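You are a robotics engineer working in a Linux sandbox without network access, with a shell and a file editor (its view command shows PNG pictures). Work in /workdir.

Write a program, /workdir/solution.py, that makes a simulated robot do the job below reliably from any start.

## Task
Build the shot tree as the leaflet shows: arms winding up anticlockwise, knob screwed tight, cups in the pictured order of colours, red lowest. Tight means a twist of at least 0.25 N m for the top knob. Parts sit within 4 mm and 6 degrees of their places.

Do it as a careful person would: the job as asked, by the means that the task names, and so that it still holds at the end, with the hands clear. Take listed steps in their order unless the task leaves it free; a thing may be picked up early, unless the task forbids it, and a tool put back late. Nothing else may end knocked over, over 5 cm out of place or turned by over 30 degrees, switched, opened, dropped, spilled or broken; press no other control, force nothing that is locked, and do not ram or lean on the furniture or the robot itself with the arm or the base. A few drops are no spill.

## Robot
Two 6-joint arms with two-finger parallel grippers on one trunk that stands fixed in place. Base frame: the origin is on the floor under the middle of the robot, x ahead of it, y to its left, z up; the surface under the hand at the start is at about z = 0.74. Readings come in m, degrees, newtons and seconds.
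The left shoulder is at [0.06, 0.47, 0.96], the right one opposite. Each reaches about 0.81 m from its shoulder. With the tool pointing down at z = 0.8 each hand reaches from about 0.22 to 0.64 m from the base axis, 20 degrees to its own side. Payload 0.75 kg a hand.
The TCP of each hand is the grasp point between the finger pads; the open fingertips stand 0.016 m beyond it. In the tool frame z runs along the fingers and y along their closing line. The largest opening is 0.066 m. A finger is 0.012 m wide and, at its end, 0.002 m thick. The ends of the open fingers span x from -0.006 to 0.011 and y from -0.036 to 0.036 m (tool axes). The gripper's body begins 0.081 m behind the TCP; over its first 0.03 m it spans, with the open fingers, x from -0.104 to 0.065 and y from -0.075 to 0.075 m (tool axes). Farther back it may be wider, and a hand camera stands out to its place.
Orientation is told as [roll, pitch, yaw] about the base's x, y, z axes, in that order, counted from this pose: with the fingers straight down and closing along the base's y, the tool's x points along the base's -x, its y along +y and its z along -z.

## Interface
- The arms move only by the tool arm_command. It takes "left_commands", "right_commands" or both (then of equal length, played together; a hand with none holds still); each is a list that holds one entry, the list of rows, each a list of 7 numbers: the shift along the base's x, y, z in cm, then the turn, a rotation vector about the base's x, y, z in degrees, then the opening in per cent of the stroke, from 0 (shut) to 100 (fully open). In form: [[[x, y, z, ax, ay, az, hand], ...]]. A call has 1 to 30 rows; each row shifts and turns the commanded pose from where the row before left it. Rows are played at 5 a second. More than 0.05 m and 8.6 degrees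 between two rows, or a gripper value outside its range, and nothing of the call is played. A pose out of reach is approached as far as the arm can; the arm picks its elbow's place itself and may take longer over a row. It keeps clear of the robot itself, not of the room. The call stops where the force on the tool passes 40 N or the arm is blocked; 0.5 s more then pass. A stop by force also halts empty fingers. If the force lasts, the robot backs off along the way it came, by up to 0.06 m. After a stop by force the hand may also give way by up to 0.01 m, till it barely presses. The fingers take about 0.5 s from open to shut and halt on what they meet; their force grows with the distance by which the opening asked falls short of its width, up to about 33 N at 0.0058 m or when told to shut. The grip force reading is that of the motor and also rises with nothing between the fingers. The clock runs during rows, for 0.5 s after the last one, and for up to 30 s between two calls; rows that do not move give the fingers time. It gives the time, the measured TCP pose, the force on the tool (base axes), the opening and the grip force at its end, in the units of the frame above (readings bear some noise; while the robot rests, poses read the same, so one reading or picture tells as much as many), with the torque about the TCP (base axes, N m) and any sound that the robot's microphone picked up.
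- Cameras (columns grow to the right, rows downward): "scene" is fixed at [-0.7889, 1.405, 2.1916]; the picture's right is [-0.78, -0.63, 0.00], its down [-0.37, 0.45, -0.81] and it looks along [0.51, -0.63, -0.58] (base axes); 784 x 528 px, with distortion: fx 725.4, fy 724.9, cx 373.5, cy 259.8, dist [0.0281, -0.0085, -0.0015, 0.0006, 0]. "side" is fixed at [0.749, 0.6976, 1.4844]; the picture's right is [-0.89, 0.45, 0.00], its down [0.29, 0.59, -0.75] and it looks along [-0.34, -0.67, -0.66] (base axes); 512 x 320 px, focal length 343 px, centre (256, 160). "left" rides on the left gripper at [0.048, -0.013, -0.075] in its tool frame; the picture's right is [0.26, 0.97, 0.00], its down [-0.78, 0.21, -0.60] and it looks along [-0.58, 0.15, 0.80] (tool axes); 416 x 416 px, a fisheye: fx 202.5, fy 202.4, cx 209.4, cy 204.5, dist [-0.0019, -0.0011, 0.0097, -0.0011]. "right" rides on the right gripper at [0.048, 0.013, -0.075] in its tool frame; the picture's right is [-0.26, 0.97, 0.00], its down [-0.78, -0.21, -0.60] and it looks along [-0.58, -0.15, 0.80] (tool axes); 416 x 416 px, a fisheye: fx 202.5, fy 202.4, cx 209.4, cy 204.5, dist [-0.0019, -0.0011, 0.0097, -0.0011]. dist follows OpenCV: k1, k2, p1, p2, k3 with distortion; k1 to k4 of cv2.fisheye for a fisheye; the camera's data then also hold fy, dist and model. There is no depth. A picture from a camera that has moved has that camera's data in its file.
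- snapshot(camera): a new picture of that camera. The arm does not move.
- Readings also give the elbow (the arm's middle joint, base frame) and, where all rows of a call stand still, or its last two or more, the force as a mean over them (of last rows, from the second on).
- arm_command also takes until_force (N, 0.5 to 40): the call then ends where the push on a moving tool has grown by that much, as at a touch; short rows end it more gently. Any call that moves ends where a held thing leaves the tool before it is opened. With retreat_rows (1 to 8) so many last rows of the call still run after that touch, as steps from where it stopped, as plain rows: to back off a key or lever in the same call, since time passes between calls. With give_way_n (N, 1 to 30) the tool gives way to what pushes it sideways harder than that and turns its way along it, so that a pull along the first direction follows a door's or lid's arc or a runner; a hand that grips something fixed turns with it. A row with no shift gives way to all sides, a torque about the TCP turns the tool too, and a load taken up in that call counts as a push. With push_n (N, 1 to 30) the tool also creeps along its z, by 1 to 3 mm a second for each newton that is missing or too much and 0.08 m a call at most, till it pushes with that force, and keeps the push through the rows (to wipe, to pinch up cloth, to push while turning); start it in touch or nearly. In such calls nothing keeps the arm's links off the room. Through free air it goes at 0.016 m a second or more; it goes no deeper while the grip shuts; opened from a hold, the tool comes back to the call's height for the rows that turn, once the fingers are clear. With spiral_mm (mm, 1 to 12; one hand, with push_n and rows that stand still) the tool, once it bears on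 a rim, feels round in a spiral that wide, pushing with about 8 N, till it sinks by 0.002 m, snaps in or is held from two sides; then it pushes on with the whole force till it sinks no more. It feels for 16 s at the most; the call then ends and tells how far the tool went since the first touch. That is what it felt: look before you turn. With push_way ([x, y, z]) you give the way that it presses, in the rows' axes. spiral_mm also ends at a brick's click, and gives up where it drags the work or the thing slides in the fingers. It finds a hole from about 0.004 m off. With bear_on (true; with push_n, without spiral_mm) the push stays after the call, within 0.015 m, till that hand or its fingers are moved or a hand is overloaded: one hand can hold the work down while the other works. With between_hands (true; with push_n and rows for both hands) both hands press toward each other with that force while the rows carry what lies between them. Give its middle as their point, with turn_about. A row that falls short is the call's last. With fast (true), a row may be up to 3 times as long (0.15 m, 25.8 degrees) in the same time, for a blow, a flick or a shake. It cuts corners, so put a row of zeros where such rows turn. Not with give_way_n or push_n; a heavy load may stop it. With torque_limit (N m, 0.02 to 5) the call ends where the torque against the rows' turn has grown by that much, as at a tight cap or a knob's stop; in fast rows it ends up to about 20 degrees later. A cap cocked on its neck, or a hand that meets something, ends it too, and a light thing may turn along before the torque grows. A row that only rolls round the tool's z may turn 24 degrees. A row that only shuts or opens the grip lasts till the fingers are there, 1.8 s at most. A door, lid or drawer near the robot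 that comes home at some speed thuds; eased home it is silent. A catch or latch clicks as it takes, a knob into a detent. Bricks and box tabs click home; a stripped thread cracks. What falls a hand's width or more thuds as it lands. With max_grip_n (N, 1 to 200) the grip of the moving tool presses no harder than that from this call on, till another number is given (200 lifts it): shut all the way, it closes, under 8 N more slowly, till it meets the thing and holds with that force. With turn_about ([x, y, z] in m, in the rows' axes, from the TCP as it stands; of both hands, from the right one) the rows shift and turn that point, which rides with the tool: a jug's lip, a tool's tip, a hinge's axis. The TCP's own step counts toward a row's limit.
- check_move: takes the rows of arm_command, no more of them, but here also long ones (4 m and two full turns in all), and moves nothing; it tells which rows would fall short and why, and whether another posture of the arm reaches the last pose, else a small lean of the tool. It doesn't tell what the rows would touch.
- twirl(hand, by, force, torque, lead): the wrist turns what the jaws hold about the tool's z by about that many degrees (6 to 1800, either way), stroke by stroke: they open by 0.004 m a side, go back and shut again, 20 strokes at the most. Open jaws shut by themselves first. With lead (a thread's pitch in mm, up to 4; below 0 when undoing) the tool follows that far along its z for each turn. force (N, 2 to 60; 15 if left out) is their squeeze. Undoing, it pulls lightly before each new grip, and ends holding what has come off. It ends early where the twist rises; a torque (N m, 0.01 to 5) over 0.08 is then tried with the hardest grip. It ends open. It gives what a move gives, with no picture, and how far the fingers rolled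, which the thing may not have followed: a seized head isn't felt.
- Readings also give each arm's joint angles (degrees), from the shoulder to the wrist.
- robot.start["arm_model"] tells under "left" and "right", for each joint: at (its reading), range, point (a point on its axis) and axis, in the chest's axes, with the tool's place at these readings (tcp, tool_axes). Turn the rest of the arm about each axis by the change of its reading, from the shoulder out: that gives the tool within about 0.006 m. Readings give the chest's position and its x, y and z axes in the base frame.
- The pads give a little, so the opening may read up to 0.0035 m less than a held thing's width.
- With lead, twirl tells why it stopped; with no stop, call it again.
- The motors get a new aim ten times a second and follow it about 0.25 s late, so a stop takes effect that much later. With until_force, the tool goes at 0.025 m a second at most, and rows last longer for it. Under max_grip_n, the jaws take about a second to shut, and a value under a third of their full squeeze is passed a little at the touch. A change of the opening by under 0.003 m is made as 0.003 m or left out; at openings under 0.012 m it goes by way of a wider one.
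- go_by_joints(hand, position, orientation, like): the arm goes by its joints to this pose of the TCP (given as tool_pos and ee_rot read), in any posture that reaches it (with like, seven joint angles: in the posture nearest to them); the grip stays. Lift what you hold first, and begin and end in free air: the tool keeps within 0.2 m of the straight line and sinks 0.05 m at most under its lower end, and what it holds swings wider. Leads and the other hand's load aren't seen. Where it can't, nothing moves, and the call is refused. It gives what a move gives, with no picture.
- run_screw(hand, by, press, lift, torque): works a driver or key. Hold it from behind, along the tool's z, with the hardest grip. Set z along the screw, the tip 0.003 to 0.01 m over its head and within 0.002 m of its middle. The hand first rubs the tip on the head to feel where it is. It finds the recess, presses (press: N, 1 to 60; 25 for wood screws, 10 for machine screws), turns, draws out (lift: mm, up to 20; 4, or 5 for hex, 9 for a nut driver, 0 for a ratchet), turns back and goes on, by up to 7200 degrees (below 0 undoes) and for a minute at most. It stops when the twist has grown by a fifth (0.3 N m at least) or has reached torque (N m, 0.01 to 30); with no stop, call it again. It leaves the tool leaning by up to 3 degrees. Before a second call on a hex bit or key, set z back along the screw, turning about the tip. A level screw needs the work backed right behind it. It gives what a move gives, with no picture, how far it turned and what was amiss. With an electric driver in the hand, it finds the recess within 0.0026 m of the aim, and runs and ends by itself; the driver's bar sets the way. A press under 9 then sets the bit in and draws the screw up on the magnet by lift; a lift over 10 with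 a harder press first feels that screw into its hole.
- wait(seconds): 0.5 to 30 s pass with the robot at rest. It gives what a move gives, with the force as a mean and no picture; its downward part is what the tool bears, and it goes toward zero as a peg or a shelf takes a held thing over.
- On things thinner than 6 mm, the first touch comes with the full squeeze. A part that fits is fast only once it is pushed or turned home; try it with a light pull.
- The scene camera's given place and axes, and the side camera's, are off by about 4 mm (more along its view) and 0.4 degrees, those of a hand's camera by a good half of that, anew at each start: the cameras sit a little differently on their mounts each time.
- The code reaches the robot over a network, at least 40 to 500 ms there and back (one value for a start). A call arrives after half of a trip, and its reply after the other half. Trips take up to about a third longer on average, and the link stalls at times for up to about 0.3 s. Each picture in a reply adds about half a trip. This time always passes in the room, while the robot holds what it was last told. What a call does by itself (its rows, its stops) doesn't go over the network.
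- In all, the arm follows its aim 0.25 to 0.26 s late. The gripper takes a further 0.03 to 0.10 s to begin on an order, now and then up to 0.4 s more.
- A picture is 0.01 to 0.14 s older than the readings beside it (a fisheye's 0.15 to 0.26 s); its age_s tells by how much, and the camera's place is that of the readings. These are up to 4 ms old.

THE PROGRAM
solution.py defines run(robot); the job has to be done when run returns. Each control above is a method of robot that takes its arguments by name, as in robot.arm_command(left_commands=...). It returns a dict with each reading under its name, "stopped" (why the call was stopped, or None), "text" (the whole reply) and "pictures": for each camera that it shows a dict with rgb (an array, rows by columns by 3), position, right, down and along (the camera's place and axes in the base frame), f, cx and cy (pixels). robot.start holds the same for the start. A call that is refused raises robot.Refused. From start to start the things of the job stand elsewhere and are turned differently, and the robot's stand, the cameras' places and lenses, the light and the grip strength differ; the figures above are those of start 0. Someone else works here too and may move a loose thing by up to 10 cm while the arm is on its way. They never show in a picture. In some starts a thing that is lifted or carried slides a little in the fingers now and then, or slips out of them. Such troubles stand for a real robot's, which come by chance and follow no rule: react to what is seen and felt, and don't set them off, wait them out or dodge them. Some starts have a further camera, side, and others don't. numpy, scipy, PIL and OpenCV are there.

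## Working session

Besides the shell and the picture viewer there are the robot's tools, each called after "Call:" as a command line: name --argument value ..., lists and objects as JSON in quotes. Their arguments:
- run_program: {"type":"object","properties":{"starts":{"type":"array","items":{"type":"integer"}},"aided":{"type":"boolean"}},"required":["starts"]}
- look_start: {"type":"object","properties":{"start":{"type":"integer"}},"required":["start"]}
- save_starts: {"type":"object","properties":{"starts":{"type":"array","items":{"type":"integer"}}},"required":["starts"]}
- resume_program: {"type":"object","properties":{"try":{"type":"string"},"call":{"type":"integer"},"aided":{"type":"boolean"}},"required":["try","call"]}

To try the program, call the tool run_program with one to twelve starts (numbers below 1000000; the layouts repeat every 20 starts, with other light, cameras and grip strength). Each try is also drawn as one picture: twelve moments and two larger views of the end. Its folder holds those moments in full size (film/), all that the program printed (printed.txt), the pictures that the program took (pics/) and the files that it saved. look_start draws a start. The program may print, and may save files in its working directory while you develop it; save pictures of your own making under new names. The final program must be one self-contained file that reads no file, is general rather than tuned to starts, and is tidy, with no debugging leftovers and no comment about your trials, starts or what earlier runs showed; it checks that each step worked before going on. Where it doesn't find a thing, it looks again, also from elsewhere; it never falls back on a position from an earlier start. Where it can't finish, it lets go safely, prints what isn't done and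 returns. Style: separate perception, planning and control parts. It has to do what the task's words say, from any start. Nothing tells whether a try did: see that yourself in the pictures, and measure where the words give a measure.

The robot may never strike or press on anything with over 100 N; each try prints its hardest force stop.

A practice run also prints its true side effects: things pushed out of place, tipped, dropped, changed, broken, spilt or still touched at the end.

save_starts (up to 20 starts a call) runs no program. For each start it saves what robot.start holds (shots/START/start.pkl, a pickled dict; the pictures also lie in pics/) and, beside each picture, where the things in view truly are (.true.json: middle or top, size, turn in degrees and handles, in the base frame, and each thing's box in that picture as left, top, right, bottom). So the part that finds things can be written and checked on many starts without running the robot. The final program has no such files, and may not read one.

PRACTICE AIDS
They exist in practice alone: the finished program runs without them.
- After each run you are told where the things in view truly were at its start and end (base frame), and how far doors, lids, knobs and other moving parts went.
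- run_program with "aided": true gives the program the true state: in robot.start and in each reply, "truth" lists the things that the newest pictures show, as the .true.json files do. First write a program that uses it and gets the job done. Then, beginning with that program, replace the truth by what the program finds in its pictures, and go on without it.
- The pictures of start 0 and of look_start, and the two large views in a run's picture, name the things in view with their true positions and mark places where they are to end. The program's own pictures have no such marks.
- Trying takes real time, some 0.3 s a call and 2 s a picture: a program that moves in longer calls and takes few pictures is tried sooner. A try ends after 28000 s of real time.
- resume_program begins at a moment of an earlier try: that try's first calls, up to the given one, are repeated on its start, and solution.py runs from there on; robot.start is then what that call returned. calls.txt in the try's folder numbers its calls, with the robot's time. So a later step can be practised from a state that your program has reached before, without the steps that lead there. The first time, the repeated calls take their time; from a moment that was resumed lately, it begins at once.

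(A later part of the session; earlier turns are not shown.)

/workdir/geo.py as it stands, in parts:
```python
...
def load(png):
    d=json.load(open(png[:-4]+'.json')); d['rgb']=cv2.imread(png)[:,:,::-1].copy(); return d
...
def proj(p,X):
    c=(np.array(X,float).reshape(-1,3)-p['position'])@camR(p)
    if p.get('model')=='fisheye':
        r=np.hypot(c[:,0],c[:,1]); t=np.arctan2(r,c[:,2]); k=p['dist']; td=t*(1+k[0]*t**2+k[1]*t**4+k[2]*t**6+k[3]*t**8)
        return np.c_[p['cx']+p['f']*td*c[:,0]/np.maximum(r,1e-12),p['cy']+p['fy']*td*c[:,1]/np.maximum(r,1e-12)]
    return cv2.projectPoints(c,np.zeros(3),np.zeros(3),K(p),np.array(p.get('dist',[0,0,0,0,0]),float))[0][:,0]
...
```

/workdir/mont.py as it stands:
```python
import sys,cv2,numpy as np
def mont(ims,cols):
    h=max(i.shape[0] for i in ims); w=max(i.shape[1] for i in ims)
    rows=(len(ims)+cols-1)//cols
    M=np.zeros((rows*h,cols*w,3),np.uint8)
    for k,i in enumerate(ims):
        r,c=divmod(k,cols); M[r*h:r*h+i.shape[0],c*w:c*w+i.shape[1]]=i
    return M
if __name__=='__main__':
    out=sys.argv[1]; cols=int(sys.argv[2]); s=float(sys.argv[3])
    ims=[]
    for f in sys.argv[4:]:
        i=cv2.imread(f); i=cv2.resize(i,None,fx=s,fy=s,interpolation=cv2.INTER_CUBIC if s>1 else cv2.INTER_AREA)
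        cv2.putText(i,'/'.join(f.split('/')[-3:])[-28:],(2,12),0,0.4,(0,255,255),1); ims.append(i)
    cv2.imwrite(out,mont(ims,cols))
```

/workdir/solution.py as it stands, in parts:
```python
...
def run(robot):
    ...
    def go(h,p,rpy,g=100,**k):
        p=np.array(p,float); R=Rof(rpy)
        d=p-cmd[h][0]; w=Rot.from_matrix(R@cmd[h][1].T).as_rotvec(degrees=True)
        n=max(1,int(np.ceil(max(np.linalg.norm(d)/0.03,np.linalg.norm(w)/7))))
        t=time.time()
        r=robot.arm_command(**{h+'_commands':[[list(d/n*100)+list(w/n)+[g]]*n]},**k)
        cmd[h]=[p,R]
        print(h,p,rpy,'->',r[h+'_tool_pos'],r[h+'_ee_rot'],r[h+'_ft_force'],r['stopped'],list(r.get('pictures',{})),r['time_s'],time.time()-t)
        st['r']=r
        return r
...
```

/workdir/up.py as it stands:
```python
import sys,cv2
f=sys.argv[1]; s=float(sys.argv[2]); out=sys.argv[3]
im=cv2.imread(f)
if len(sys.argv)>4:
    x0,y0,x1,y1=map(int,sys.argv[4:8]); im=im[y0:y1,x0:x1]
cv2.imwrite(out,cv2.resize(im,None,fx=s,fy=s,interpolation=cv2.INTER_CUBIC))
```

```bash
cd /workdir; P=runs/002_start0/pics; python3 mont.py v/a.png 3 1.5 $P/004_right.png $P/007_right.png $P/009_right.png $P/011_right.png $P/014_right.png $P/016_right.png
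```

```text
(no output)
```

View /workdir/v/a.png

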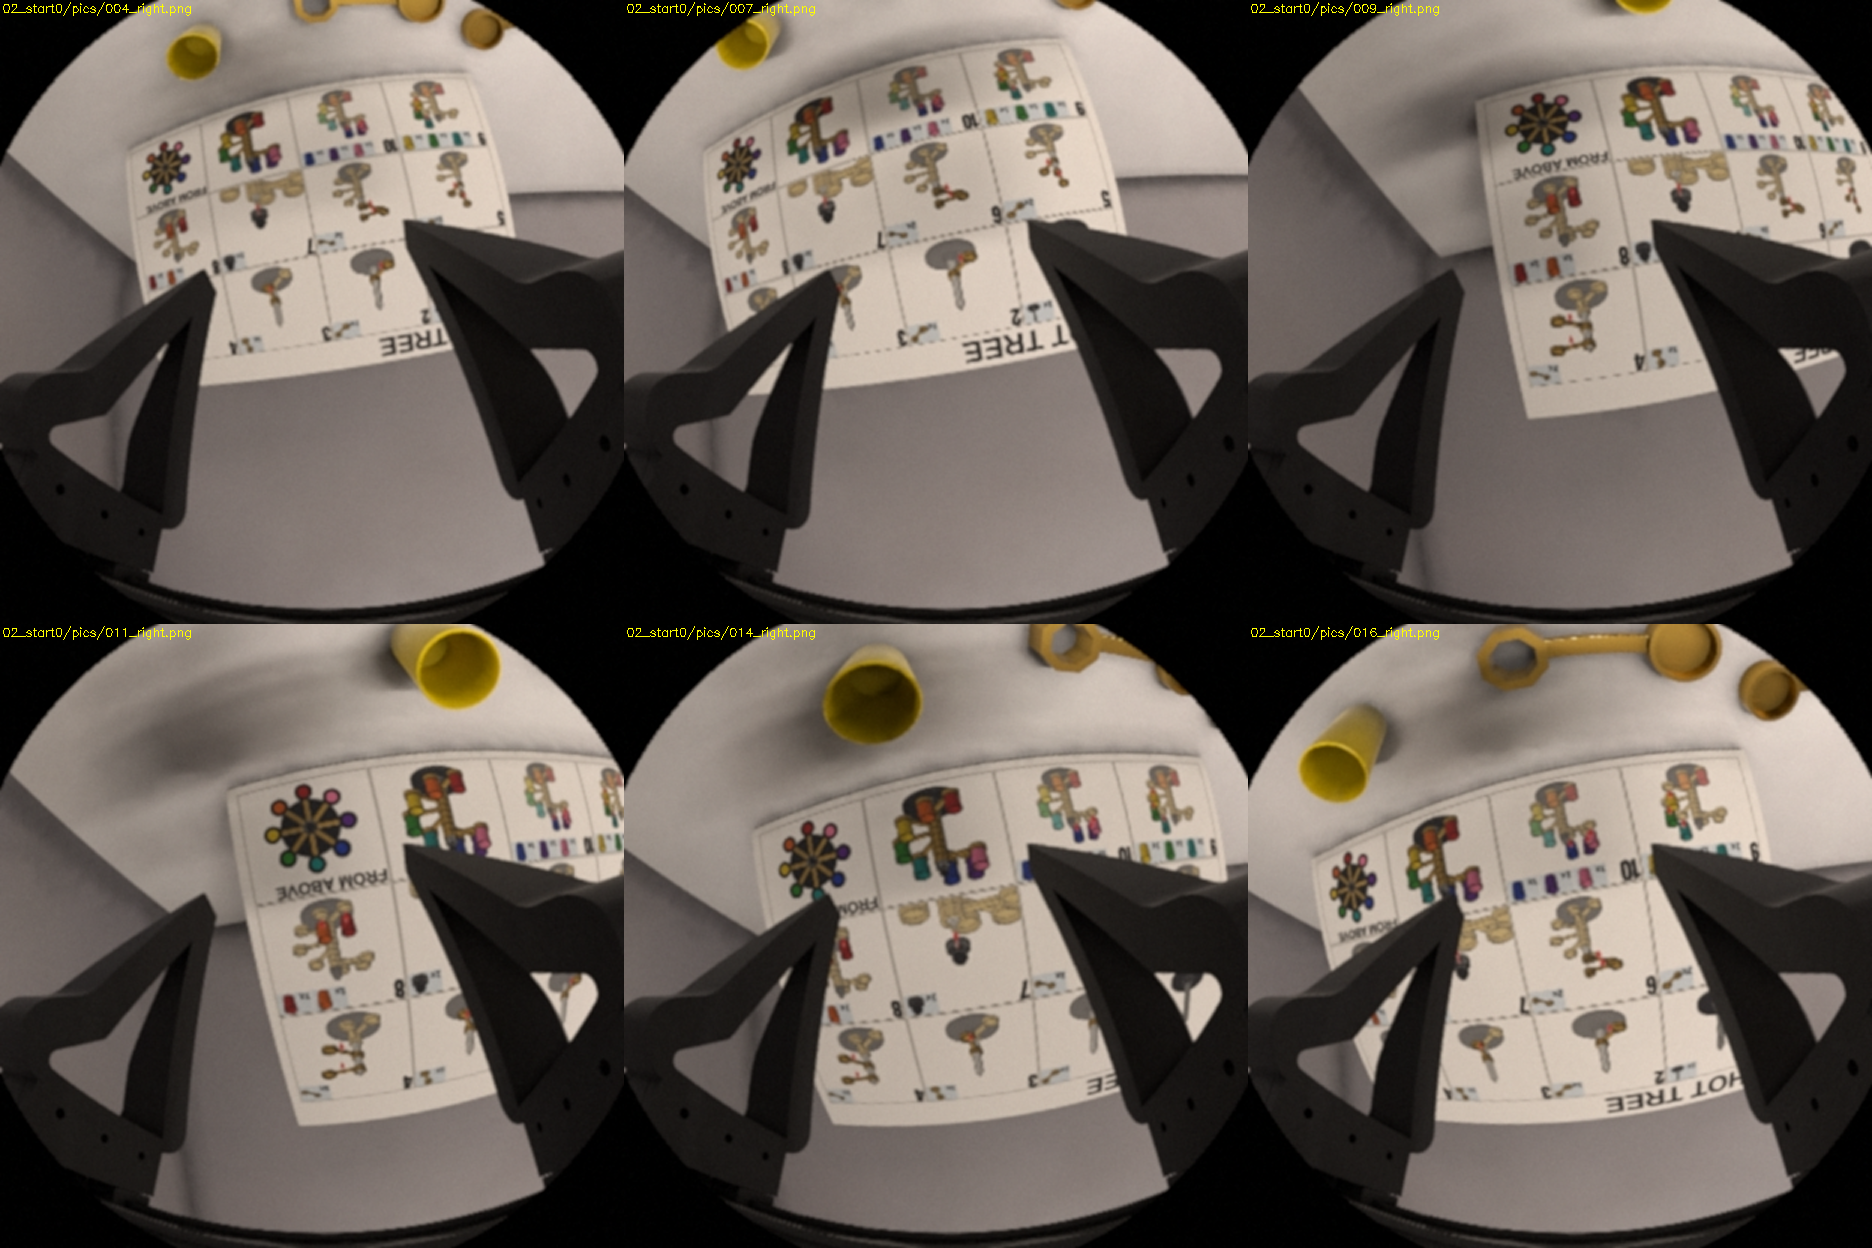

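```bash
cd /workdir; P=runs/002_start0/pics; python3 mont.py v/a.png 3 1.5 $P/020_right.png $P/023_right.png $P/026_right.png $P/031_right.png $P/033_right.png $P/039_right.png; python3 up.py $P/011_right.png 6 v/b.png 140 70 416 330; python3 -c "
import cv2
i=cv2.imread('v/b.png'); cv2.imwrite('v/b.png',i[::-1,::-1])"
```

```text
(no output)
```

View /workdir/v/a.png

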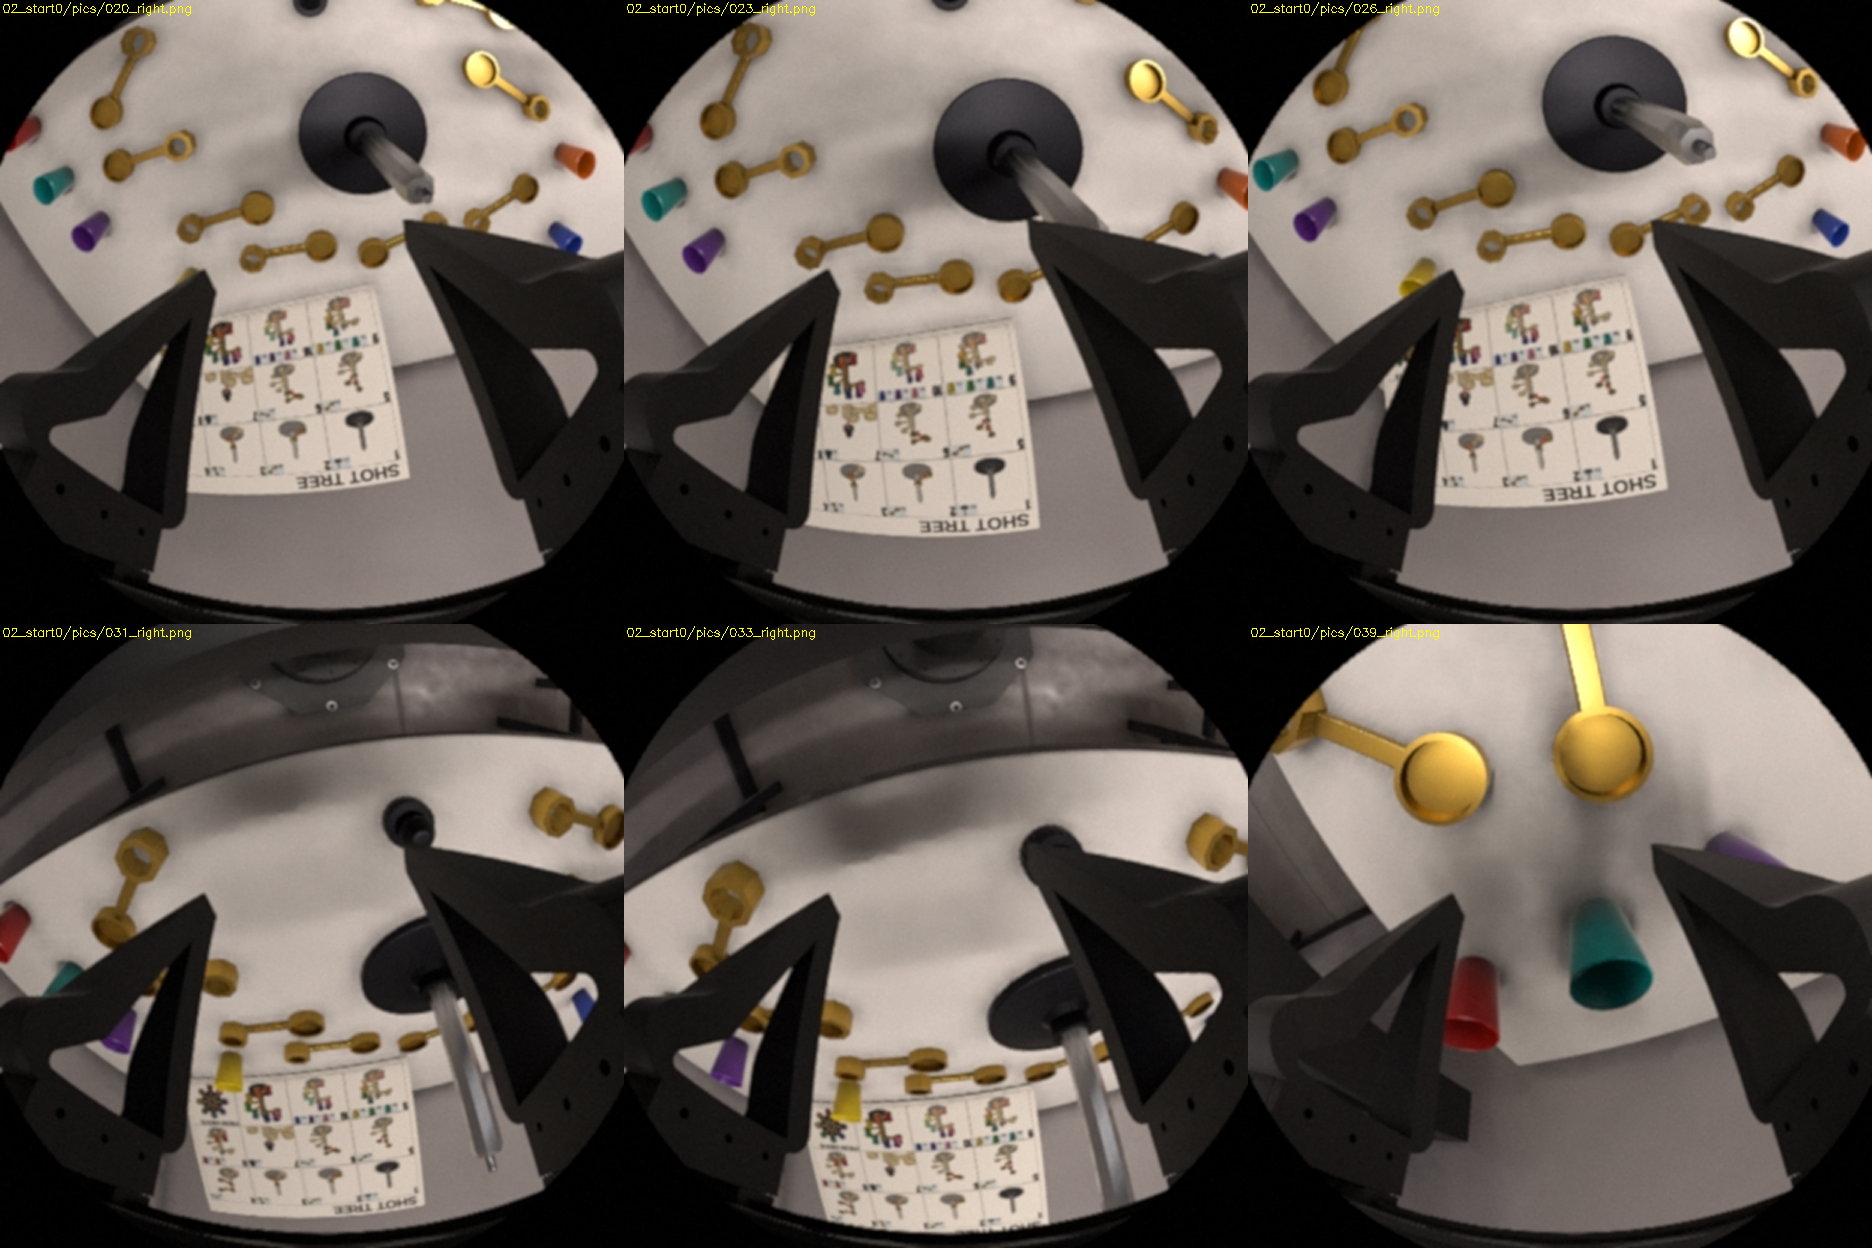

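View /workdir/v/b.png

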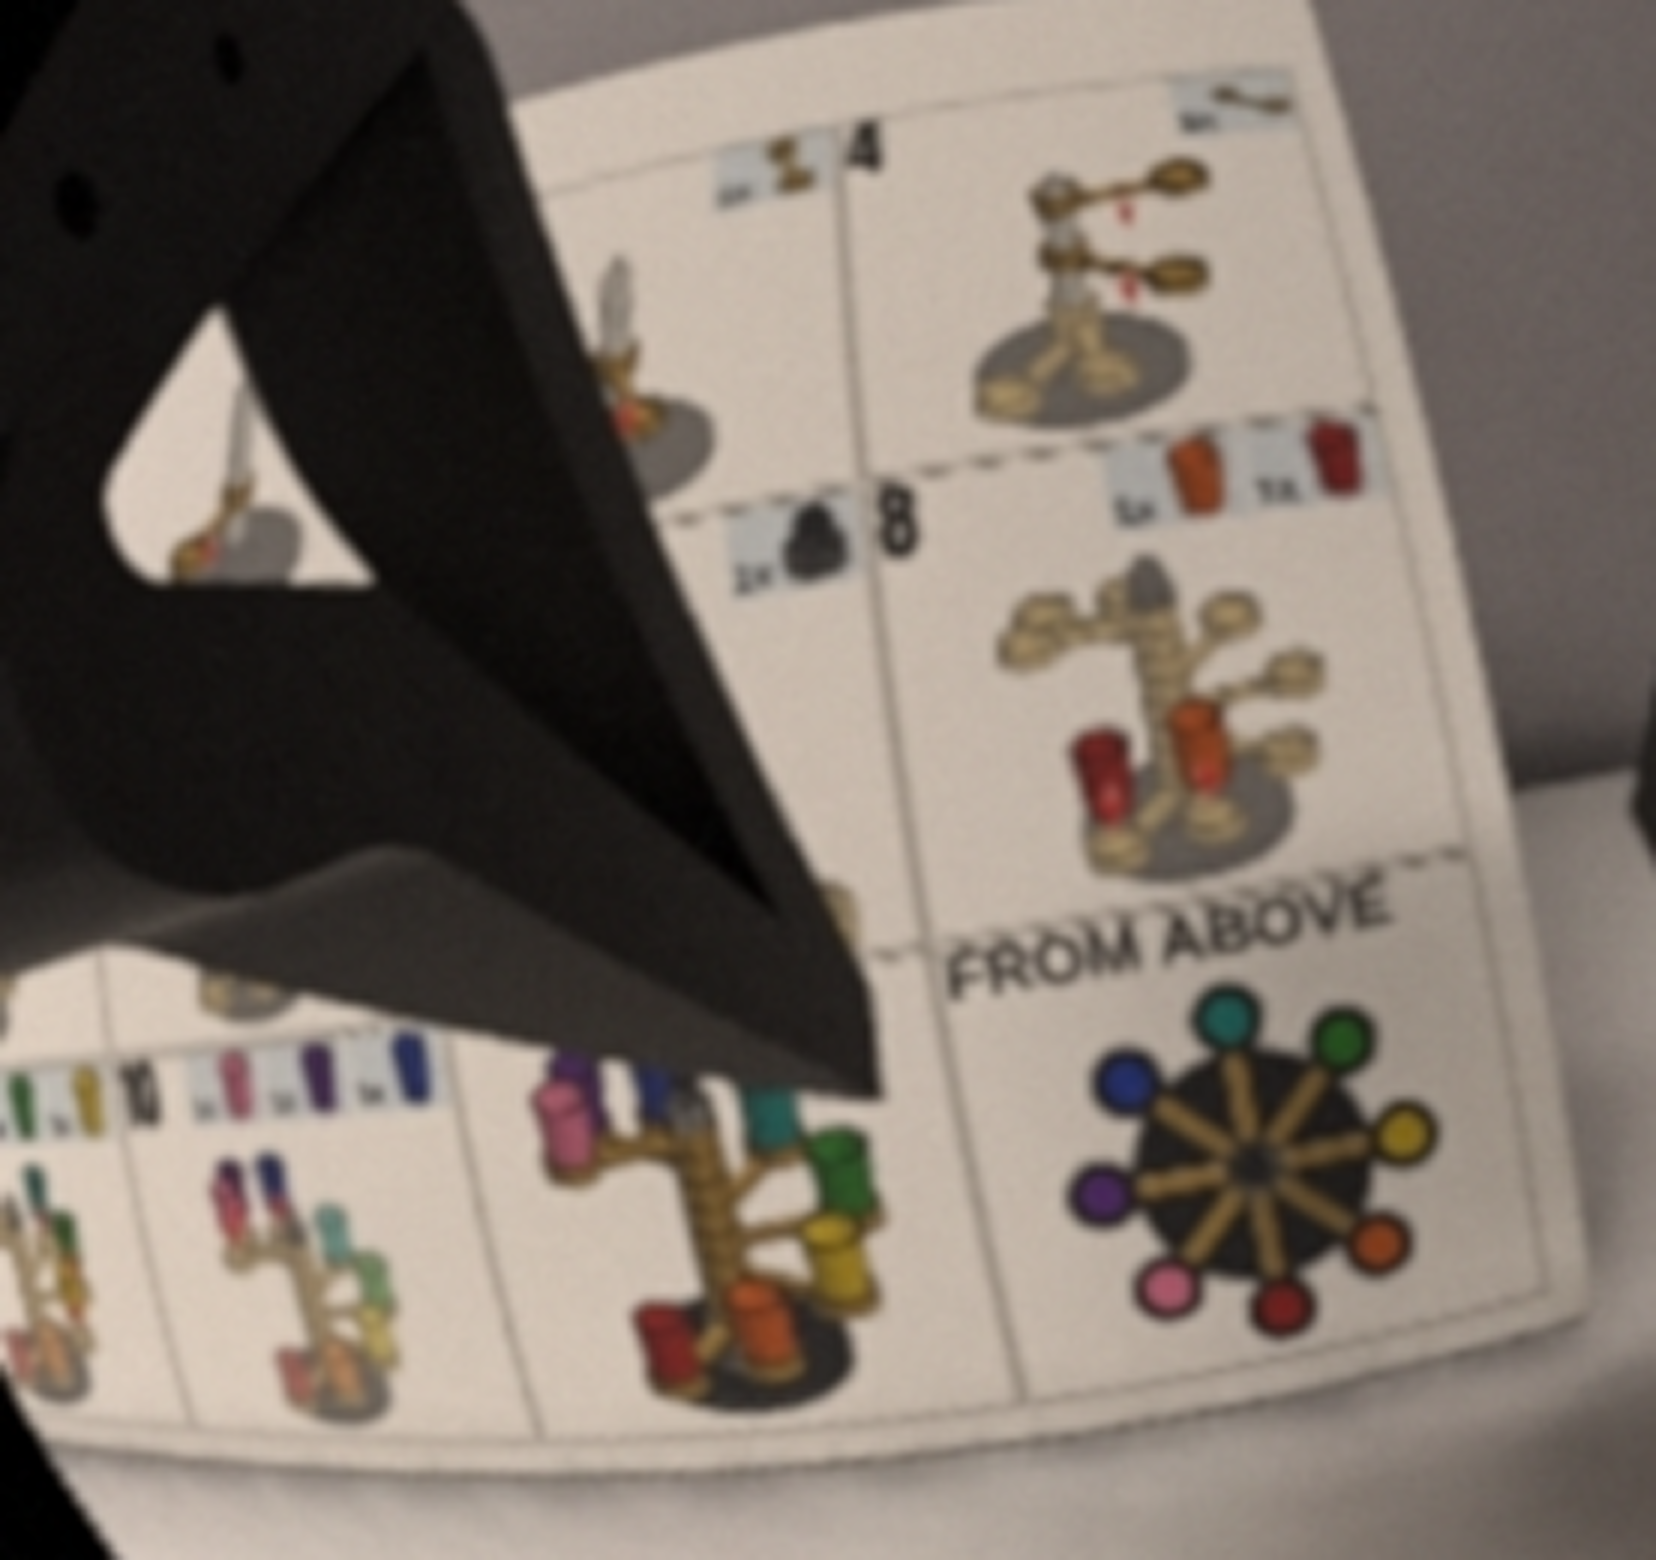

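```bash
cd /workdir; cat > postpos.py <<'E'
import pickle,numpy as np,cv2
from geo import *
from mont import mont
ims=[]
for s in range(20):
    d=pickle.load(open(f'shots/{s}/start.pkl','rb'))
    row=[]
    for c in ['scene','side']:
        p=d['pictures'][c]
        xs,ys=np.meshgrid(np.arange(0.62,0.22,-0.002),np.arange(0.2,-0.25,-0.002),indexing='ij')
        uv=proj(p,np.c_[xs.ravel(),ys.ravel(),np.full(xs.size,0.75)]).astype(np.float32)
        im=cv2.remap(p['rgb'],uv[:,0].reshape(xs.shape),uv[:,1].reshape(xs.shape),cv2.INTER_LINEAR)[:,:,::-1].copy()
        for x in (0.3,0.4,0.5): cv2.line(im,(0,int((0.62-x)/0.002)),(300,int((0.62-x)/0.002)),(0,255,0),1)
        for y in (0.1,0,-0.1): cv2.line(im,(int((0.2-y)/0.002),0),(int((0.2-y)/0.002),300),(0,255,0) if y else (0,0,255),1)
        cv2.putText(im,str(s),(2,14),0,0.5,(0,255,255),2)
        ims.append(im)
cv2.imwrite('v/a.png',mont(ims,8))
E
python3 postpos.py
```

```text
(no output)
```

View /workdir/v/a.png

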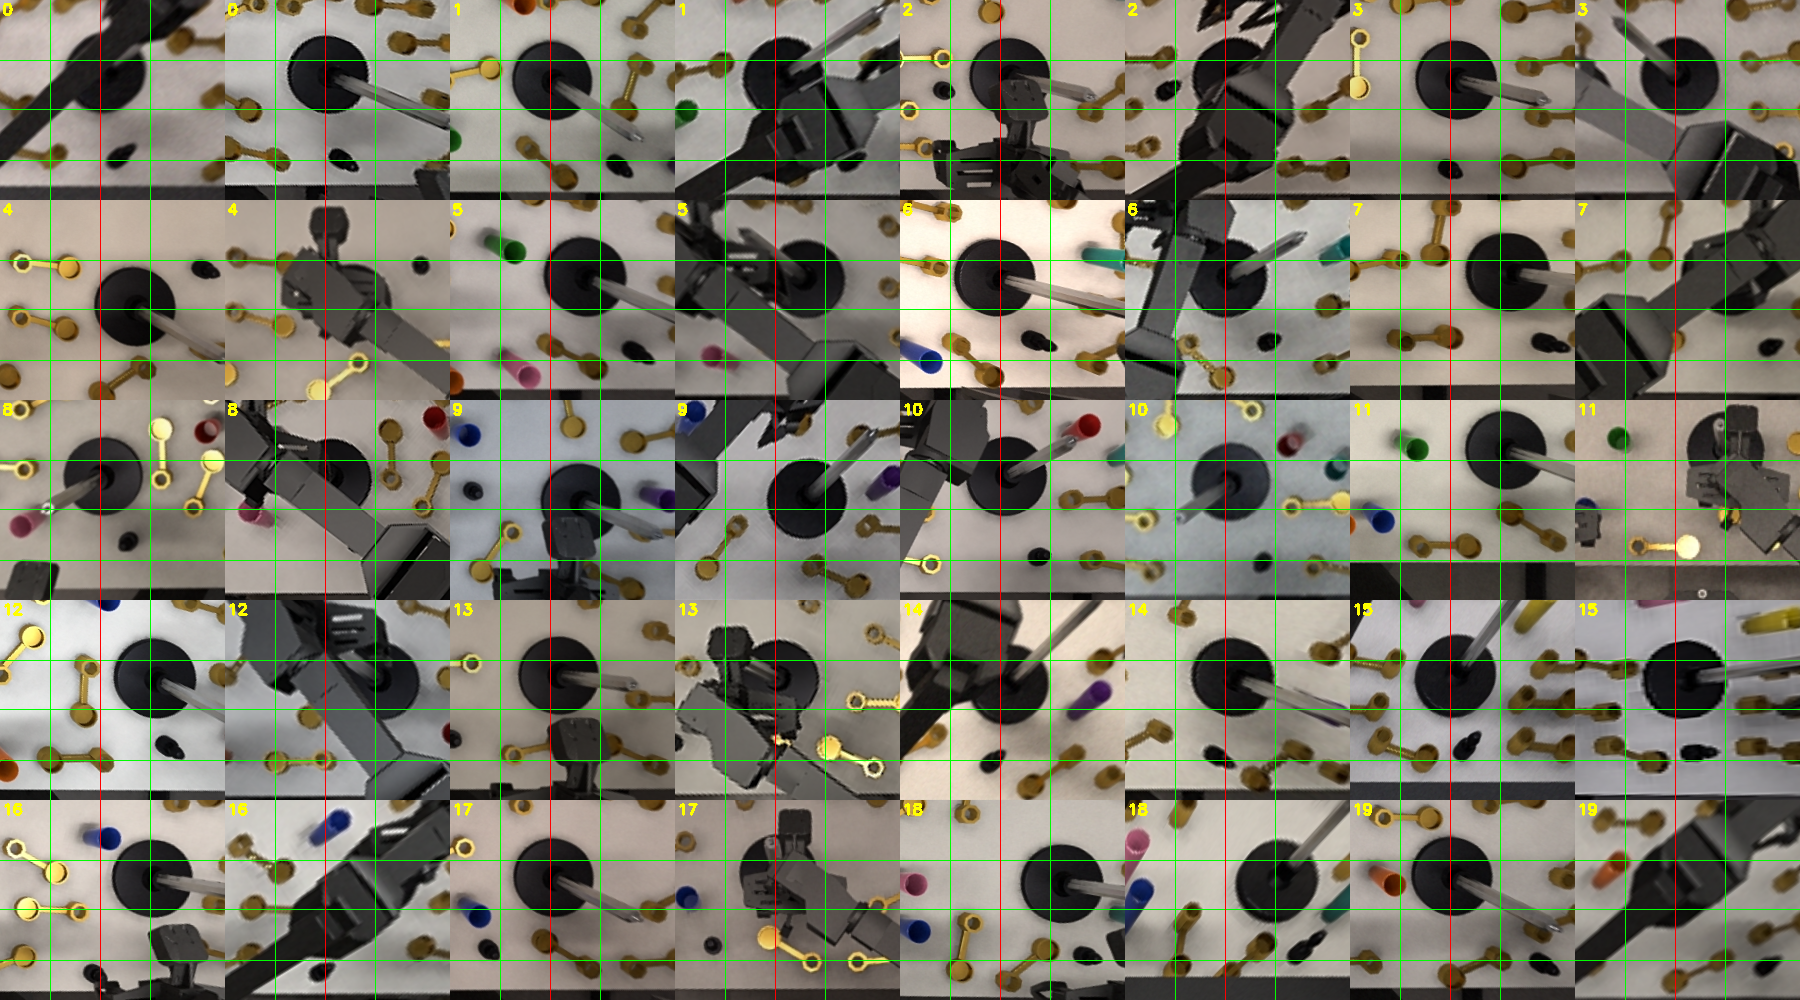

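```bash
cd /workdir; cat > kin.py <<'E'
import numpy as np
from scipy.spatial.transform import Rotation as Rot
R0=np.diag([-1.,1,-1]); D=np.pi/180
def Rof(rpy): return Rot.from_euler('xyz',rpy,degrees=True).as_matrix()@R0
def rpyof(R): return Rot.from_matrix(R@R0).as_euler('xyz',degrees=True)
def rx(a): c,s=np.cos(a),np.sin(a); return np.array([[1,0,0],[0,c,-s],[0,s,c]])
def ry(a): c,s=np.cos(a),np.sin(a); return np.array([[c,0,s],[0,1,0],[-s,0,c]])
def rz(a): c,s=np.cos(a),np.sin(a); return np.array([[c,-s,0],[s,c,0],[0,0,1]])
def rv(w): return Rot.from_rotvec(w).as_matrix()
def logR(R): return Rot.from_matrix(R).as_rotvec()
C=np.array([[0,0,1.],[0,1,0],[-1,0,0]])
L1=np.hypot(0.3,0.05955); B1=np.arctan2(0.05955,0.3); L2=0.3; L3=0.1997
LO=np.array([-175,-104,2,-175,-105,-175])*D; HI=np.array([175,70,178,175,126,175])*D
SG={'left':-1,'right':1}
SH={'left':np.array([0.06,0.47,0.96]),'right':np.array([0.06,-0.47,0.96])}
def canon(h,j):
    s=SG[h]; return np.array([s*j[0],j[1],j[3],s*j[4],j[5],s*j[6]])*D
def chain(h,a):
    R1=rz(a[0]); S=SH[h]; E=S+R1@np.array([np.sin(a[1]+B1),0,np.cos(a[1]+B1)])*L1
    R3=R1@ry(a[1]+a[2]-np.pi/2); W=E+R3[:,0]*L2
    R4=R3@rx(a[3]); R5=R4@ry(a[4]); R6=R5@rx(a[5]); p=W+R6[:,0]*L3
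    return [S,S,E,W,W,W],[R1[:,2],R1[:,1],R1[:,1],R3[:,0],R4[:,1],R5[:,0]],p,R6@C
def fk(h,a): return chain(h,a)[2:]
def jac(h,a):
    P,A,p,R=chain(h,a); return np.array([np.r_[np.cross(x,p-o),x] for o,x in zip(P,A)]).T
def ik(h,p,R,near=None):
    W=p-R[:,2]*L3-SH[h]; a0=np.arctan2(W[1],W[0]); r=np.hypot(W[0],W[1]); d=np.hypot(r,W[2])
    if d>L1+L2-1e-4: return None
    al=np.arctan2(r,W[2])-np.arccos((L1*L1+d*d-L2*L2)/(2*L1*d)); a1=al-B1
    fa=np.arctan2(-(W[2]-L1*np.cos(al)),r-L1*np.sin(al)); a2=fa+np.pi/2-a1
    M=(rz(a0)@ry(fa)).T@R@C.T
    sol=[]
    for s in (1,-1):
        a4=s*np.arccos(np.clip(M[0,0],-1,1)); a3=np.arctan2(s*M[1,0],-s*M[2,0]); a5=np.arctan2(s*M[0,1],s*M[0,2])
        sol.append(np.array([a0,a1,a2,a3,a4,a5]))
    if near is None: return sol[0]
    for q in sol: q[[3,5]]+=2*np.pi*np.round((near[[3,5]]-q[[3,5]])/(2*np.pi))
    return min(sol,key=lambda q:np.abs(q-near).sum())
def tool(az,tilt,roll=0):
    """fingers lean by tilt toward azimuth az; roll about own axis; degrees"""
    return rz(az*D)@ry(-tilt*D)@R0@rz(roll*D)
E
cat > dev.py <<'E'
import pickle,time
from kin import *
np.set_printoptions(precision=4,suppress=True,linewidth=200)
class Dev:
    def __init__(s,robot):
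        s.robot=robot; s.r=robot.start; s.log=[]
        s.cmd={h:[np.array(s.r[h+'_tool_pos']),Rof(s.r[h+'_ee_rot'])] for h in SG}
        s.g={h:100 for h in SG}
    def meas(s,h): return np.array(s.r[h+'_tool_pos']),Rof(s.r[h+'_ee_rot'])
    def q(s,h): return canon(h,s.r[h+'_joint angles'])
    def rec(s,kind,**k):
        s.log.append(dict(kind=kind,r={a:b for a,b in s.r.items() if a!='pictures'},cmd={h:[c[0].copy(),c[1].copy()] for h,c in s.cmd.items()},**k))
    def save(s): pickle.dump(s.log,open('log.pkl','wb'))
    def go(s,h,p,R,g=None,step=0.03,ang=7,hold=0,quiet=False,**k):
        p=np.array(p,float)
        if ik(h,p,R) is None: print('UNREACHABLE',h,p); return None
        if g is not None: s.g[h]=g
        d=p-s.cmd[h][0]; w=logR(R@s.cmd[h][1].T)/D
        n=max(1,int(np.ceil(max(np.linalg.norm(d)/step,np.linalg.norm(w)/ang))))
        rows=[list(d/n*100)+list(w/n)+[s.g[h]]]*n+[[0]*6+[s.g[h]]]*hold
        for i in range(0,len(rows),30):
            s.r=s.robot.arm_command(**{h+'_commands':[rows[i:i+30]]},**k)
            if s.r['stopped']: break
        s.cmd[h]=[p,R]
        s.rec('go',h=h)
        if not quiet: print(h,p,'err mm',(s.meas(h)[0]-p)*1000,'deg',logR(s.meas(h)[1]@R.T)/D,'F',s.r[h+'_ft_force'],'w',s.r[h+'_grip_width'],s.r['stopped'],s.r['time_s'])
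        return s.r
    def goq(s,h,q,**k): return s.go(h,*fk(h,q),**k)
    def snap(s,c,tag=''):
        r=s.robot.snapshot(camera=c); s.rec('snap',cam=c,pic=r['pictures'][c],tag=tag,truth=r.get('truth')); return r['pictures'][c]
E
python3 -c "
from kin import *
import pickle
for s in range(5):
  d=pickle.load(open(f'shots/{s}/start.pkl','rb'))
  for h in SG:
    a=canon(h,d['arm_model'][h]['at']); p,R=fk(h,a)
    print(h,(p-d[h+'_tool_pos'])*1000,logR(R@Rof(d[h+'_ee_rot']).T)/D,np.abs(ik(h,p,R)-a).max())
"
cat > solution.py <<'E'
import sys; sys.path.insert(0,'/workdir')
from dev import *
def run(robot):
    d=Dev(robot); rng=np.random.default_rng(1)
    try:
        d.go('left',[0.2,0.3,1.0],tool(0,0))
        for h in ('right','left'):
            s=-SG[h]
            for (x,y,z,az,tilt,roll) in [(0.35,0.2,0.98,0,0,0),(0.35,0.35,0.9,-30,0,0),(0.5,0.3,0.9,-30,0,0),(0.5,0.3,0.9,-30,0,90),(0.5,0.3,0.9,-30,0,-90),(0.5,0.3,0.95,-30,30,-140),(0.5,0.3,0.95,-30,30,0),
                   (0.45,0.13,1.0,-45,35,0),(0.45,0.1,1.02,-45,35,150),(0.45,0.1,1.02,0,30,150),(0.45,0.1,1.02,-90,30,150),(0.3,0.2,0.88,-90,0,60),(0.3,0.3,0.88,-90,0,-60),(0.3,0.3,0.95,-45,0,0)]:
                p=np.array([x,s*y,z]); R=tool(s*az,tilt,s*roll)
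                q=ik(h,p,R); print('target',q/D if q is not None else None)
                if q is None: continue
                q0=ik(h,*d.cmd[h],near=d.q(h)); n=int(np.ceil(np.abs(q-q0).max()/D/100))
                for i in range(n): d.goq(h,q0+(q-q0)*(i+1)/n)
                d.snap(h)
                for k in range(3):
                    d.goq(h,q+rng.normal(size=6)*D*[1,1,1,2,2,2]*(0.5,1,2)[k],quiet=True,hold=(0,3,0)[k])
                d.snap(h)
            d.go(h,[0.2,s*0.3,1.0],tool(0,0))
    finally: d.save()
E
```

```text
left [-0.1969209  -0.0882533  -0.00298059] [-0.03815115  0.03484573 -0.09147879] 6.106226635438361e-16
right [-0.10162008  0.14193489  0.29777336] [0.02160879 0.04587134 0.04774528] 4.440892098500626e-16
left [-0.02705945 -0.13923786  0.13800869] [-0.03975534  0.04969745 -0.01959596] 2.7755575615628914e-17
right [-0.30089758  0.08786531 -0.09232932] [-0.00744801  0.03421186  0.08682754] 1.1102230246251565e-16
left [-0.20134333  0.10564229  0.27634201] [ 0.02558045  0.06558604 -0.08781023] 4.440892098500626e-16
right [ 0.05697761 -0.04869775  0.01818877] [-0.0059157   0.09745359  0.06860228] 2.220446049250313e-16
left [-0.05324967  0.11932654  0.14445155] [-0.01271468  0.0160314  -0.05356696] 2.3592239273284576e-16
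right [ 0.00591973  0.06477766 -0.02379182] [0.04356527 0.04190307 0.06779771] 3.3306690738754696e-16
left [-0.09509144 -0.04340152  0.1572798 ] [-0.0379949   0.02045713 -0.00236561] 1.3322676295501878e-15
right [-0.12715262 -0.09464346  0.02554499] [0.00934888 0.01287239 0.0015864 ] 8.881784197001252e-16
```

Call:
run_program --starts '[0,5]' --aided true

```text
start 0: the program ran to its end; ended at 217 s after 187 calls; force stops 0; side effects: none; picture: runs/003_start0/film.png
truly, at the start (base frame, m): tree arm middle [0.305, 0.145, 0.75], turned 78.0 degrees; red shot cup middle [0.278, -0.439, 0.768], turned -15.0 degrees; tree arm middle [0.301, -0.27, 0.75], turned -52.0 degrees; orange shot cup middle [0.51, 0.302, 0.768], turned 92.0 degrees; tree arm middle [0.416, 0.19, 0.75], turned -120.0 degrees; yellow shot cup middle [0.608, -0.3, 0.768], turned 170.0 degrees; tree arm middle [0.409, -0.277, 0.75], turned -97.0 degrees; green shot cup middle [0.347, 0.368, 0.768], turned -111.0 degrees; tree arm middle [0.621, 0.022, 0.75], turned -72.0 degrees; teal shot cup middle [0.375, -0.423, 0.768], turned 168.0 degrees; tree arm middle [0.528, -0.207, 0.75], turned 90.0 degrees; blue shot cup middle [0.651, 0.315, 0.768], turned 21.0 degrees; tree arm middle [0.586, 0.186, 0.75], turned 117.0 degrees; purple shot cup middle [0.466, -0.402, 0.768], turned 168.0 degrees; tree arm middle [0.603, -0.14, 0.75], turned 86.0 degrees; pink shot cup middle [0.437, 0.42, 0.768], turned 134.0 degrees
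truly, at the end (base frame, m): tree arm middle [0.305, 0.145, 0.75], turned 78.0 degrees; red shot cup middle [0.278, -0.439, 0.768], turned -15.0 degrees; tree arm middle [0.301, -0.27, 0.75], turned -52.0 degrees; orange shot cup middle [0.51, 0.302, 0.768], turned 92.0 degrees; tree arm middle [0.416, 0.19, 0.75], turned -120.0 degrees; yellow shot cup middle [0.608, -0.3, 0.768], turned 170.0 degrees; tree arm middle [0.409, -0.277, 0.75], turned -97.0 degrees; green shot cup middle [0.347, 0.368, 0.768], turned -111.0 degrees; tree arm middle [0.621, 0.022, 0.75], turned -72.0 degrees; teal shot cup middle [0.375, -0.423, 0.768], turned 168.0 degrees; tree arm middle [0.528, -0.207, 0.75], turned 90.0 degrees; blue shot cup middle [0.651, 0.315, 0.768], turned 21.0 degrees; tree arm middle [0.586, 0.186, 0.75], turned 117.0 degrees; purple shot cup middle [0.466, -0.402, 0.768], turned 168.0 degrees; tree arm middle [0.603, -0.14, 0.75], turned 86.0 degrees; pink shot cup middle [0.437, 0.42, 0.768], turned 134.0 degrees
7744 1.8408 0.3985] F [5.1, -0.4, 0.0] w 0.066 None 142.9
target [-18.76     8.0534 106.7293  -9.5273  36.0734  17.4905]
left [0.494  0.3043 0.9463] err mm [ -0.2761   0.0839 -10.1352] deg [0.5366 1.1786 0.8522] F [3.9, -0.5, -0.9] w 0.066 None 148.9
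left [0.5  0.3  0.95] err mm [-3.8  0.2 -9.2] deg [-0.3518  2.0373  0.2681] F [-0.6, 0.5, -1.6] w 0.066 None 151.7
target [-39.9694  10.6793  94.8231  -4.5171  39.6889   7.6032]
left [0.45 0.13 1.  ] err mm [-1.3  0.7 -0.9] deg [-0.4417  0.7194 -0.0722] F [-4.1, 3.1, -1.5] w 0.066 None 156.8
target [-43.0845  13.5185  86.8868  -1.5641  44.6204 152.6827]
left [0.4555 0.1172 1.0045] err mm [-0.711   1.2444  0.0997] deg [-0.106   1.7439  0.0368] F [-3.4, 3.4, -1.7] w 0.066 None 163.4
left [0.45 0.1  1.02] err mm [-0.   1.4  0.9] deg [1.5092 1.5483 0.5975] F [-4.7, 4.3, -1.3] w 0.066 None 166.4
target [-51.8968  22.7462  71.2098  25.0282  68.4352  92.4231]
left [0.45 0.1  1.02] err mm [0.2 0.4 0.8] deg [ 0.7626  1.6464 -0.1658] F [-4.1, 5.0, -2.9] w 0.066 None 172.1
target [ -34.71     23.6659   69.7589  -25.8733   70.3704 -149.4008]
left [0.447  0.1283 1.006 ] err mm [  1.5954  -2.6297 -14.409 ] deg [ 1.2008  2.0221 -0.5902] F [5.2, -4.8, 0.3] w 0.066 None 178.7
left [0.4443 0.1144 1.0043] err mm [  1.3345  -1.6117 -10.7454] deg [ 1.5973  0.6437 -0.1658] F [4.2, -4.3, 1.3] w 0.066 None 182.1
left [0.45 0.1  1.02] err mm [ 1.2 -1.8 -6.9] deg [ 2.4069  0.8133 -0.5995] F [3.8, -2.0, 1.7] w 0.066 None 185.5
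target [-48.3665  10.0358 113.4073   0.      56.5569 101.6335]
left [0.4042 0.1308 0.9639] err mm [  1.9834   1.104  -11.6261] deg [1.3892 1.1589 0.6096] F [5.1, -3.7, -0.1] w 0.066 None 192.3
left [0.3518 0.1595 0.9184] err mm [ 1.1764  1.3818 -7.7561] deg [0.614  2.1598 0.7448] F [3.1, -3.9, -0.7] w 0.066 None 195.5
left [0.3  0.2  0.88] err mm [ 0.5  2.1 -5.1] deg [1.8142 2.4469 0.4706] F [3.7, -3.4, -0.5] w 0.066 None 198.7
target [-35.3112  -0.8696 128.0191   0.      52.8505  -5.3112]
left [0.3127 0.2582 0.8789] err mm [-0.5244  0.7262 -3.1189] deg [ 0.5007  1.9486 -0.6373] F [4.3, -3.9, -0.9] w 0.066 None 204.7
left [0.3  0.3  0.88] err mm [-0.9 -1.  -0.8] deg [ 0.1222  1.2021 -0.4952] F [2.9, -2.1, -0.2] w 0.066 None 207.1
target [-35.3112  -7.9843 120.6619   0.      67.3224   9.6888]
left [0.3  0.3  0.95] err mm [-2.7  1.8 -5.1] deg [ 0.2845  1.8382 -0.0856] F [0.6, 0.0, -3.3] w 0.066 None 212.0
left [0.2 0.3 1. ] err mm [ 4.4 -0.9  2.7] deg [ 0.3004 -0.4997  0.1013] F [2.1, -2.1, -0.2] w 0.066 None 217.4

start 5: the program ran to its end; ended at 241 s after 187 calls; force stops 0; side effects: none; picture: runs/003_start5/film.png
truly, at the start (base frame, m): tree arm middle [0.307, -0.034, 0.75], turned -117.0 degrees; red shot cup middle [0.313, -0.499, 0.768], turned 66.0 degrees; tree arm middle [0.465, -0.276, 0.75], turned -68.0 degrees; orange shot cup middle [0.289, 0.235, 0.768], turned -87.0 degrees; tree arm middle [0.516, 0.229, 0.75], turned -7.0 degrees; yellow shot cup middle [0.507, -0.422, 0.768], turned -35.0 degrees; tree arm middle [0.356, -0.301, 0.75], turned -79.0 degrees; green shot cup middle [0.531, 0.118, 0.768], turned -58.0 degrees; tree arm middle [0.664, 0.17, 0.75], turned -103.0 degrees; teal shot cup middle [0.498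, -0.516, 0.768], turned -97.0 degrees; tree arm middle [0.623, -0.003, 0.75], turned 82.0 degrees; blue shot cup middle [0.474, 0.306, 0.768], turned 16.0 degrees; tree arm middle [0.541, 0.439, 0.75], turned -164.0 degrees; purple shot cup middle [0.396, -0.505, 0.768], turned -132.0 degrees; tree arm middle [0.568, -0.279, 0.75], turned -91.0 degrees; pink shot cup middle [0.299, 0.092, 0.768], turned 165.0 degrees
truly, at the end (base frame, m): tree arm middle [0.307, -0.034, 0.75], turned -117.0 degrees; red shot cup middle [0.313, -0.499, 0.768], turned 66.0 degrees; tree arm middle [0.465, -0.276, 0.75], turned -68.0 degrees; orange shot cup middle [0.289, 0.235, 0.768], turned -87.0 degrees; tree arm middle [0.516, 0.229, 0.75], turned -7.0 degrees; yellow shot cup middle [0.507, -0.422, 0.768], turned -35.0 degrees; tree arm middle [0.356, -0.301, 0.75], turned -79.0 degrees; green shot cup middle [0.531, 0.118, 0.768], turned -58.0 degrees; tree arm middle [0.664, 0.17, 0.75], turned -103.0 degrees; teal shot cup middle [0.498, -0.516, 0.768], turned -97.0 degrees; tree arm middle [0.623, -0.003, 0.75], turned 82.0 degrees; blue shot cup middle [0.474, 0.306, 0.768], turned 16.0 degrees; tree arm middle [0.541, 0.439, 0.75], turned -164.0 degrees; purple shot cup middle [0.396, -0.505, 0.768], turned -132.0 degrees; tree arm middle [0.568, -0.279, 0.75], turned -91.0 degrees; pink shot cup middle [0.299, 0.092, 0.768], turned 165.0 degrees
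g [1.5945 2.0843 0.5875] F [5.2, -1.3, 0.6] w 0.066 None 158.4
target [-18.76     8.0534 106.7293  -9.5273  36.0734  17.4905]
left [0.494  0.3043 0.9463] err mm [ 0.3239 -0.5161 -7.9352] deg [0.4657 1.1084 0.9407] F [3.9, -1.0, -0.1] w 0.066 None 165.2
left [0.5  0.3  0.95] err mm [-2.6  1.  -8.1] deg [-0.3921  1.6028  0.1618] F [-2.2, -0.3, -0.9] w 0.066 None 168.2
target [-39.9694  10.6793  94.8231  -4.5171  39.6889   7.6032]
left [0.45 0.13 1.  ] err mm [-0.4  1.2 -1.7] deg [-0.4299  0.8486 -0.1286] F [-4.5, 3.9, -1.3] w 0.066 None 174.1
target [-43.0845  13.5185  86.8868  -1.5641  44.6204 152.6827]
left [0.4555 0.1172 1.0045] err mm [-0.511   1.2444 -1.4003] deg [ 0.1671  1.8197 -0.1996] F [-3.5, 2.5, -1.7] w 0.066 None 181.4
left [0.45 0.1  1.02] err mm [-0.1  1.7 -0.9] deg [1.4583 1.7602 0.5472] F [-1.4, 2.0, 0.7] w 0.066 None 184.6
target [-51.8968  22.7462  71.2098  25.0282  68.4352  92.4231]
left [0.45 0.1  1.02] err mm [-0.1  1.7 -0.7] deg [ 0.7298  1.864  -0.1261] F [-3.7, 4.7, -2.7] w 0.066 None 191.0
target [ -34.71     23.6659   69.7589  -25.8733   70.3704 -149.4008]
left [0.447  0.1283 1.006 ] err mm [  2.1954  -1.9297 -14.309 ] deg [ 1.1707  1.8838 -0.7729] F [4.7, -5.7, 1.4] w 0.066 None 198.4
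left [0.4443 0.1144 1.0043] err mm [  2.2345  -1.2117 -10.9454] deg [ 1.3739  0.6283 -0.0583] F [5.4, -4.1, 2.0] w 0.066 None 201.9
left [0.45 0.1  1.02] err mm [ 1.8 -0.4 -9.3] deg [ 2.641   1.1866 -0.5838] F [4.6, -3.7, 2.1] w 0.066 None 205.4
target [-48.3665  10.0358 113.4073   0.      56.5569 101.6335]
left [0.4042 0.1308 0.9639] err mm [  1.7834   1.404  -11.7261] deg [1.4317 1.0719 0.8111] F [4.9, -4.8, -0.1] w 0.066 None 212.8
left [0.3518 0.1595 0.9184] err mm [ 1.4764  2.1818 -7.6561] deg [0.5278 2.109  0.7434] F [3.7, -4.5, -0.3] w 0.066 None 216.1
left [0.3  0.2  0.88] err mm [ 1.3  2.2 -4.5] deg [1.7089 2.6226 0.6656] F [3.7, -3.4, -0.2] w 0.066 None 219.4
target [-35.3112  -0.8696 128.0191   0.      52.8505  -5.3112]
left [0.3127 0.2582 0.8789] err mm [-1.1244  0.8262 -3.0189] deg [ 0.491   2.0502 -0.2359] F [4.3, -3.2, -1.5] w 0.066 None 226.3
left [0.3  0.3  0.88] err mm [-0.6  0.2 -0.8] deg [-0.0289  0.9429 -0.4965] F [3.6, -2.4, -0.2] w 0.066 None 228.8
target [-35.3112  -7.9843 120.6619   0.      67.3224   9.6888]
left [0.3  0.3  0.95] err mm [-2.4  1.5 -5.3] deg [0.4911 1.4862 0.3085] F [-0.9, -0.1, -3.0] w 0.066 None 234.5
left [0.2 0.3 1. ] err mm [3.6 0.  4. ] deg [ 0.0995 -0.6001 -0.0995] F [3.1, -2.2, 1.9] w 0.066 None 240.6
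```

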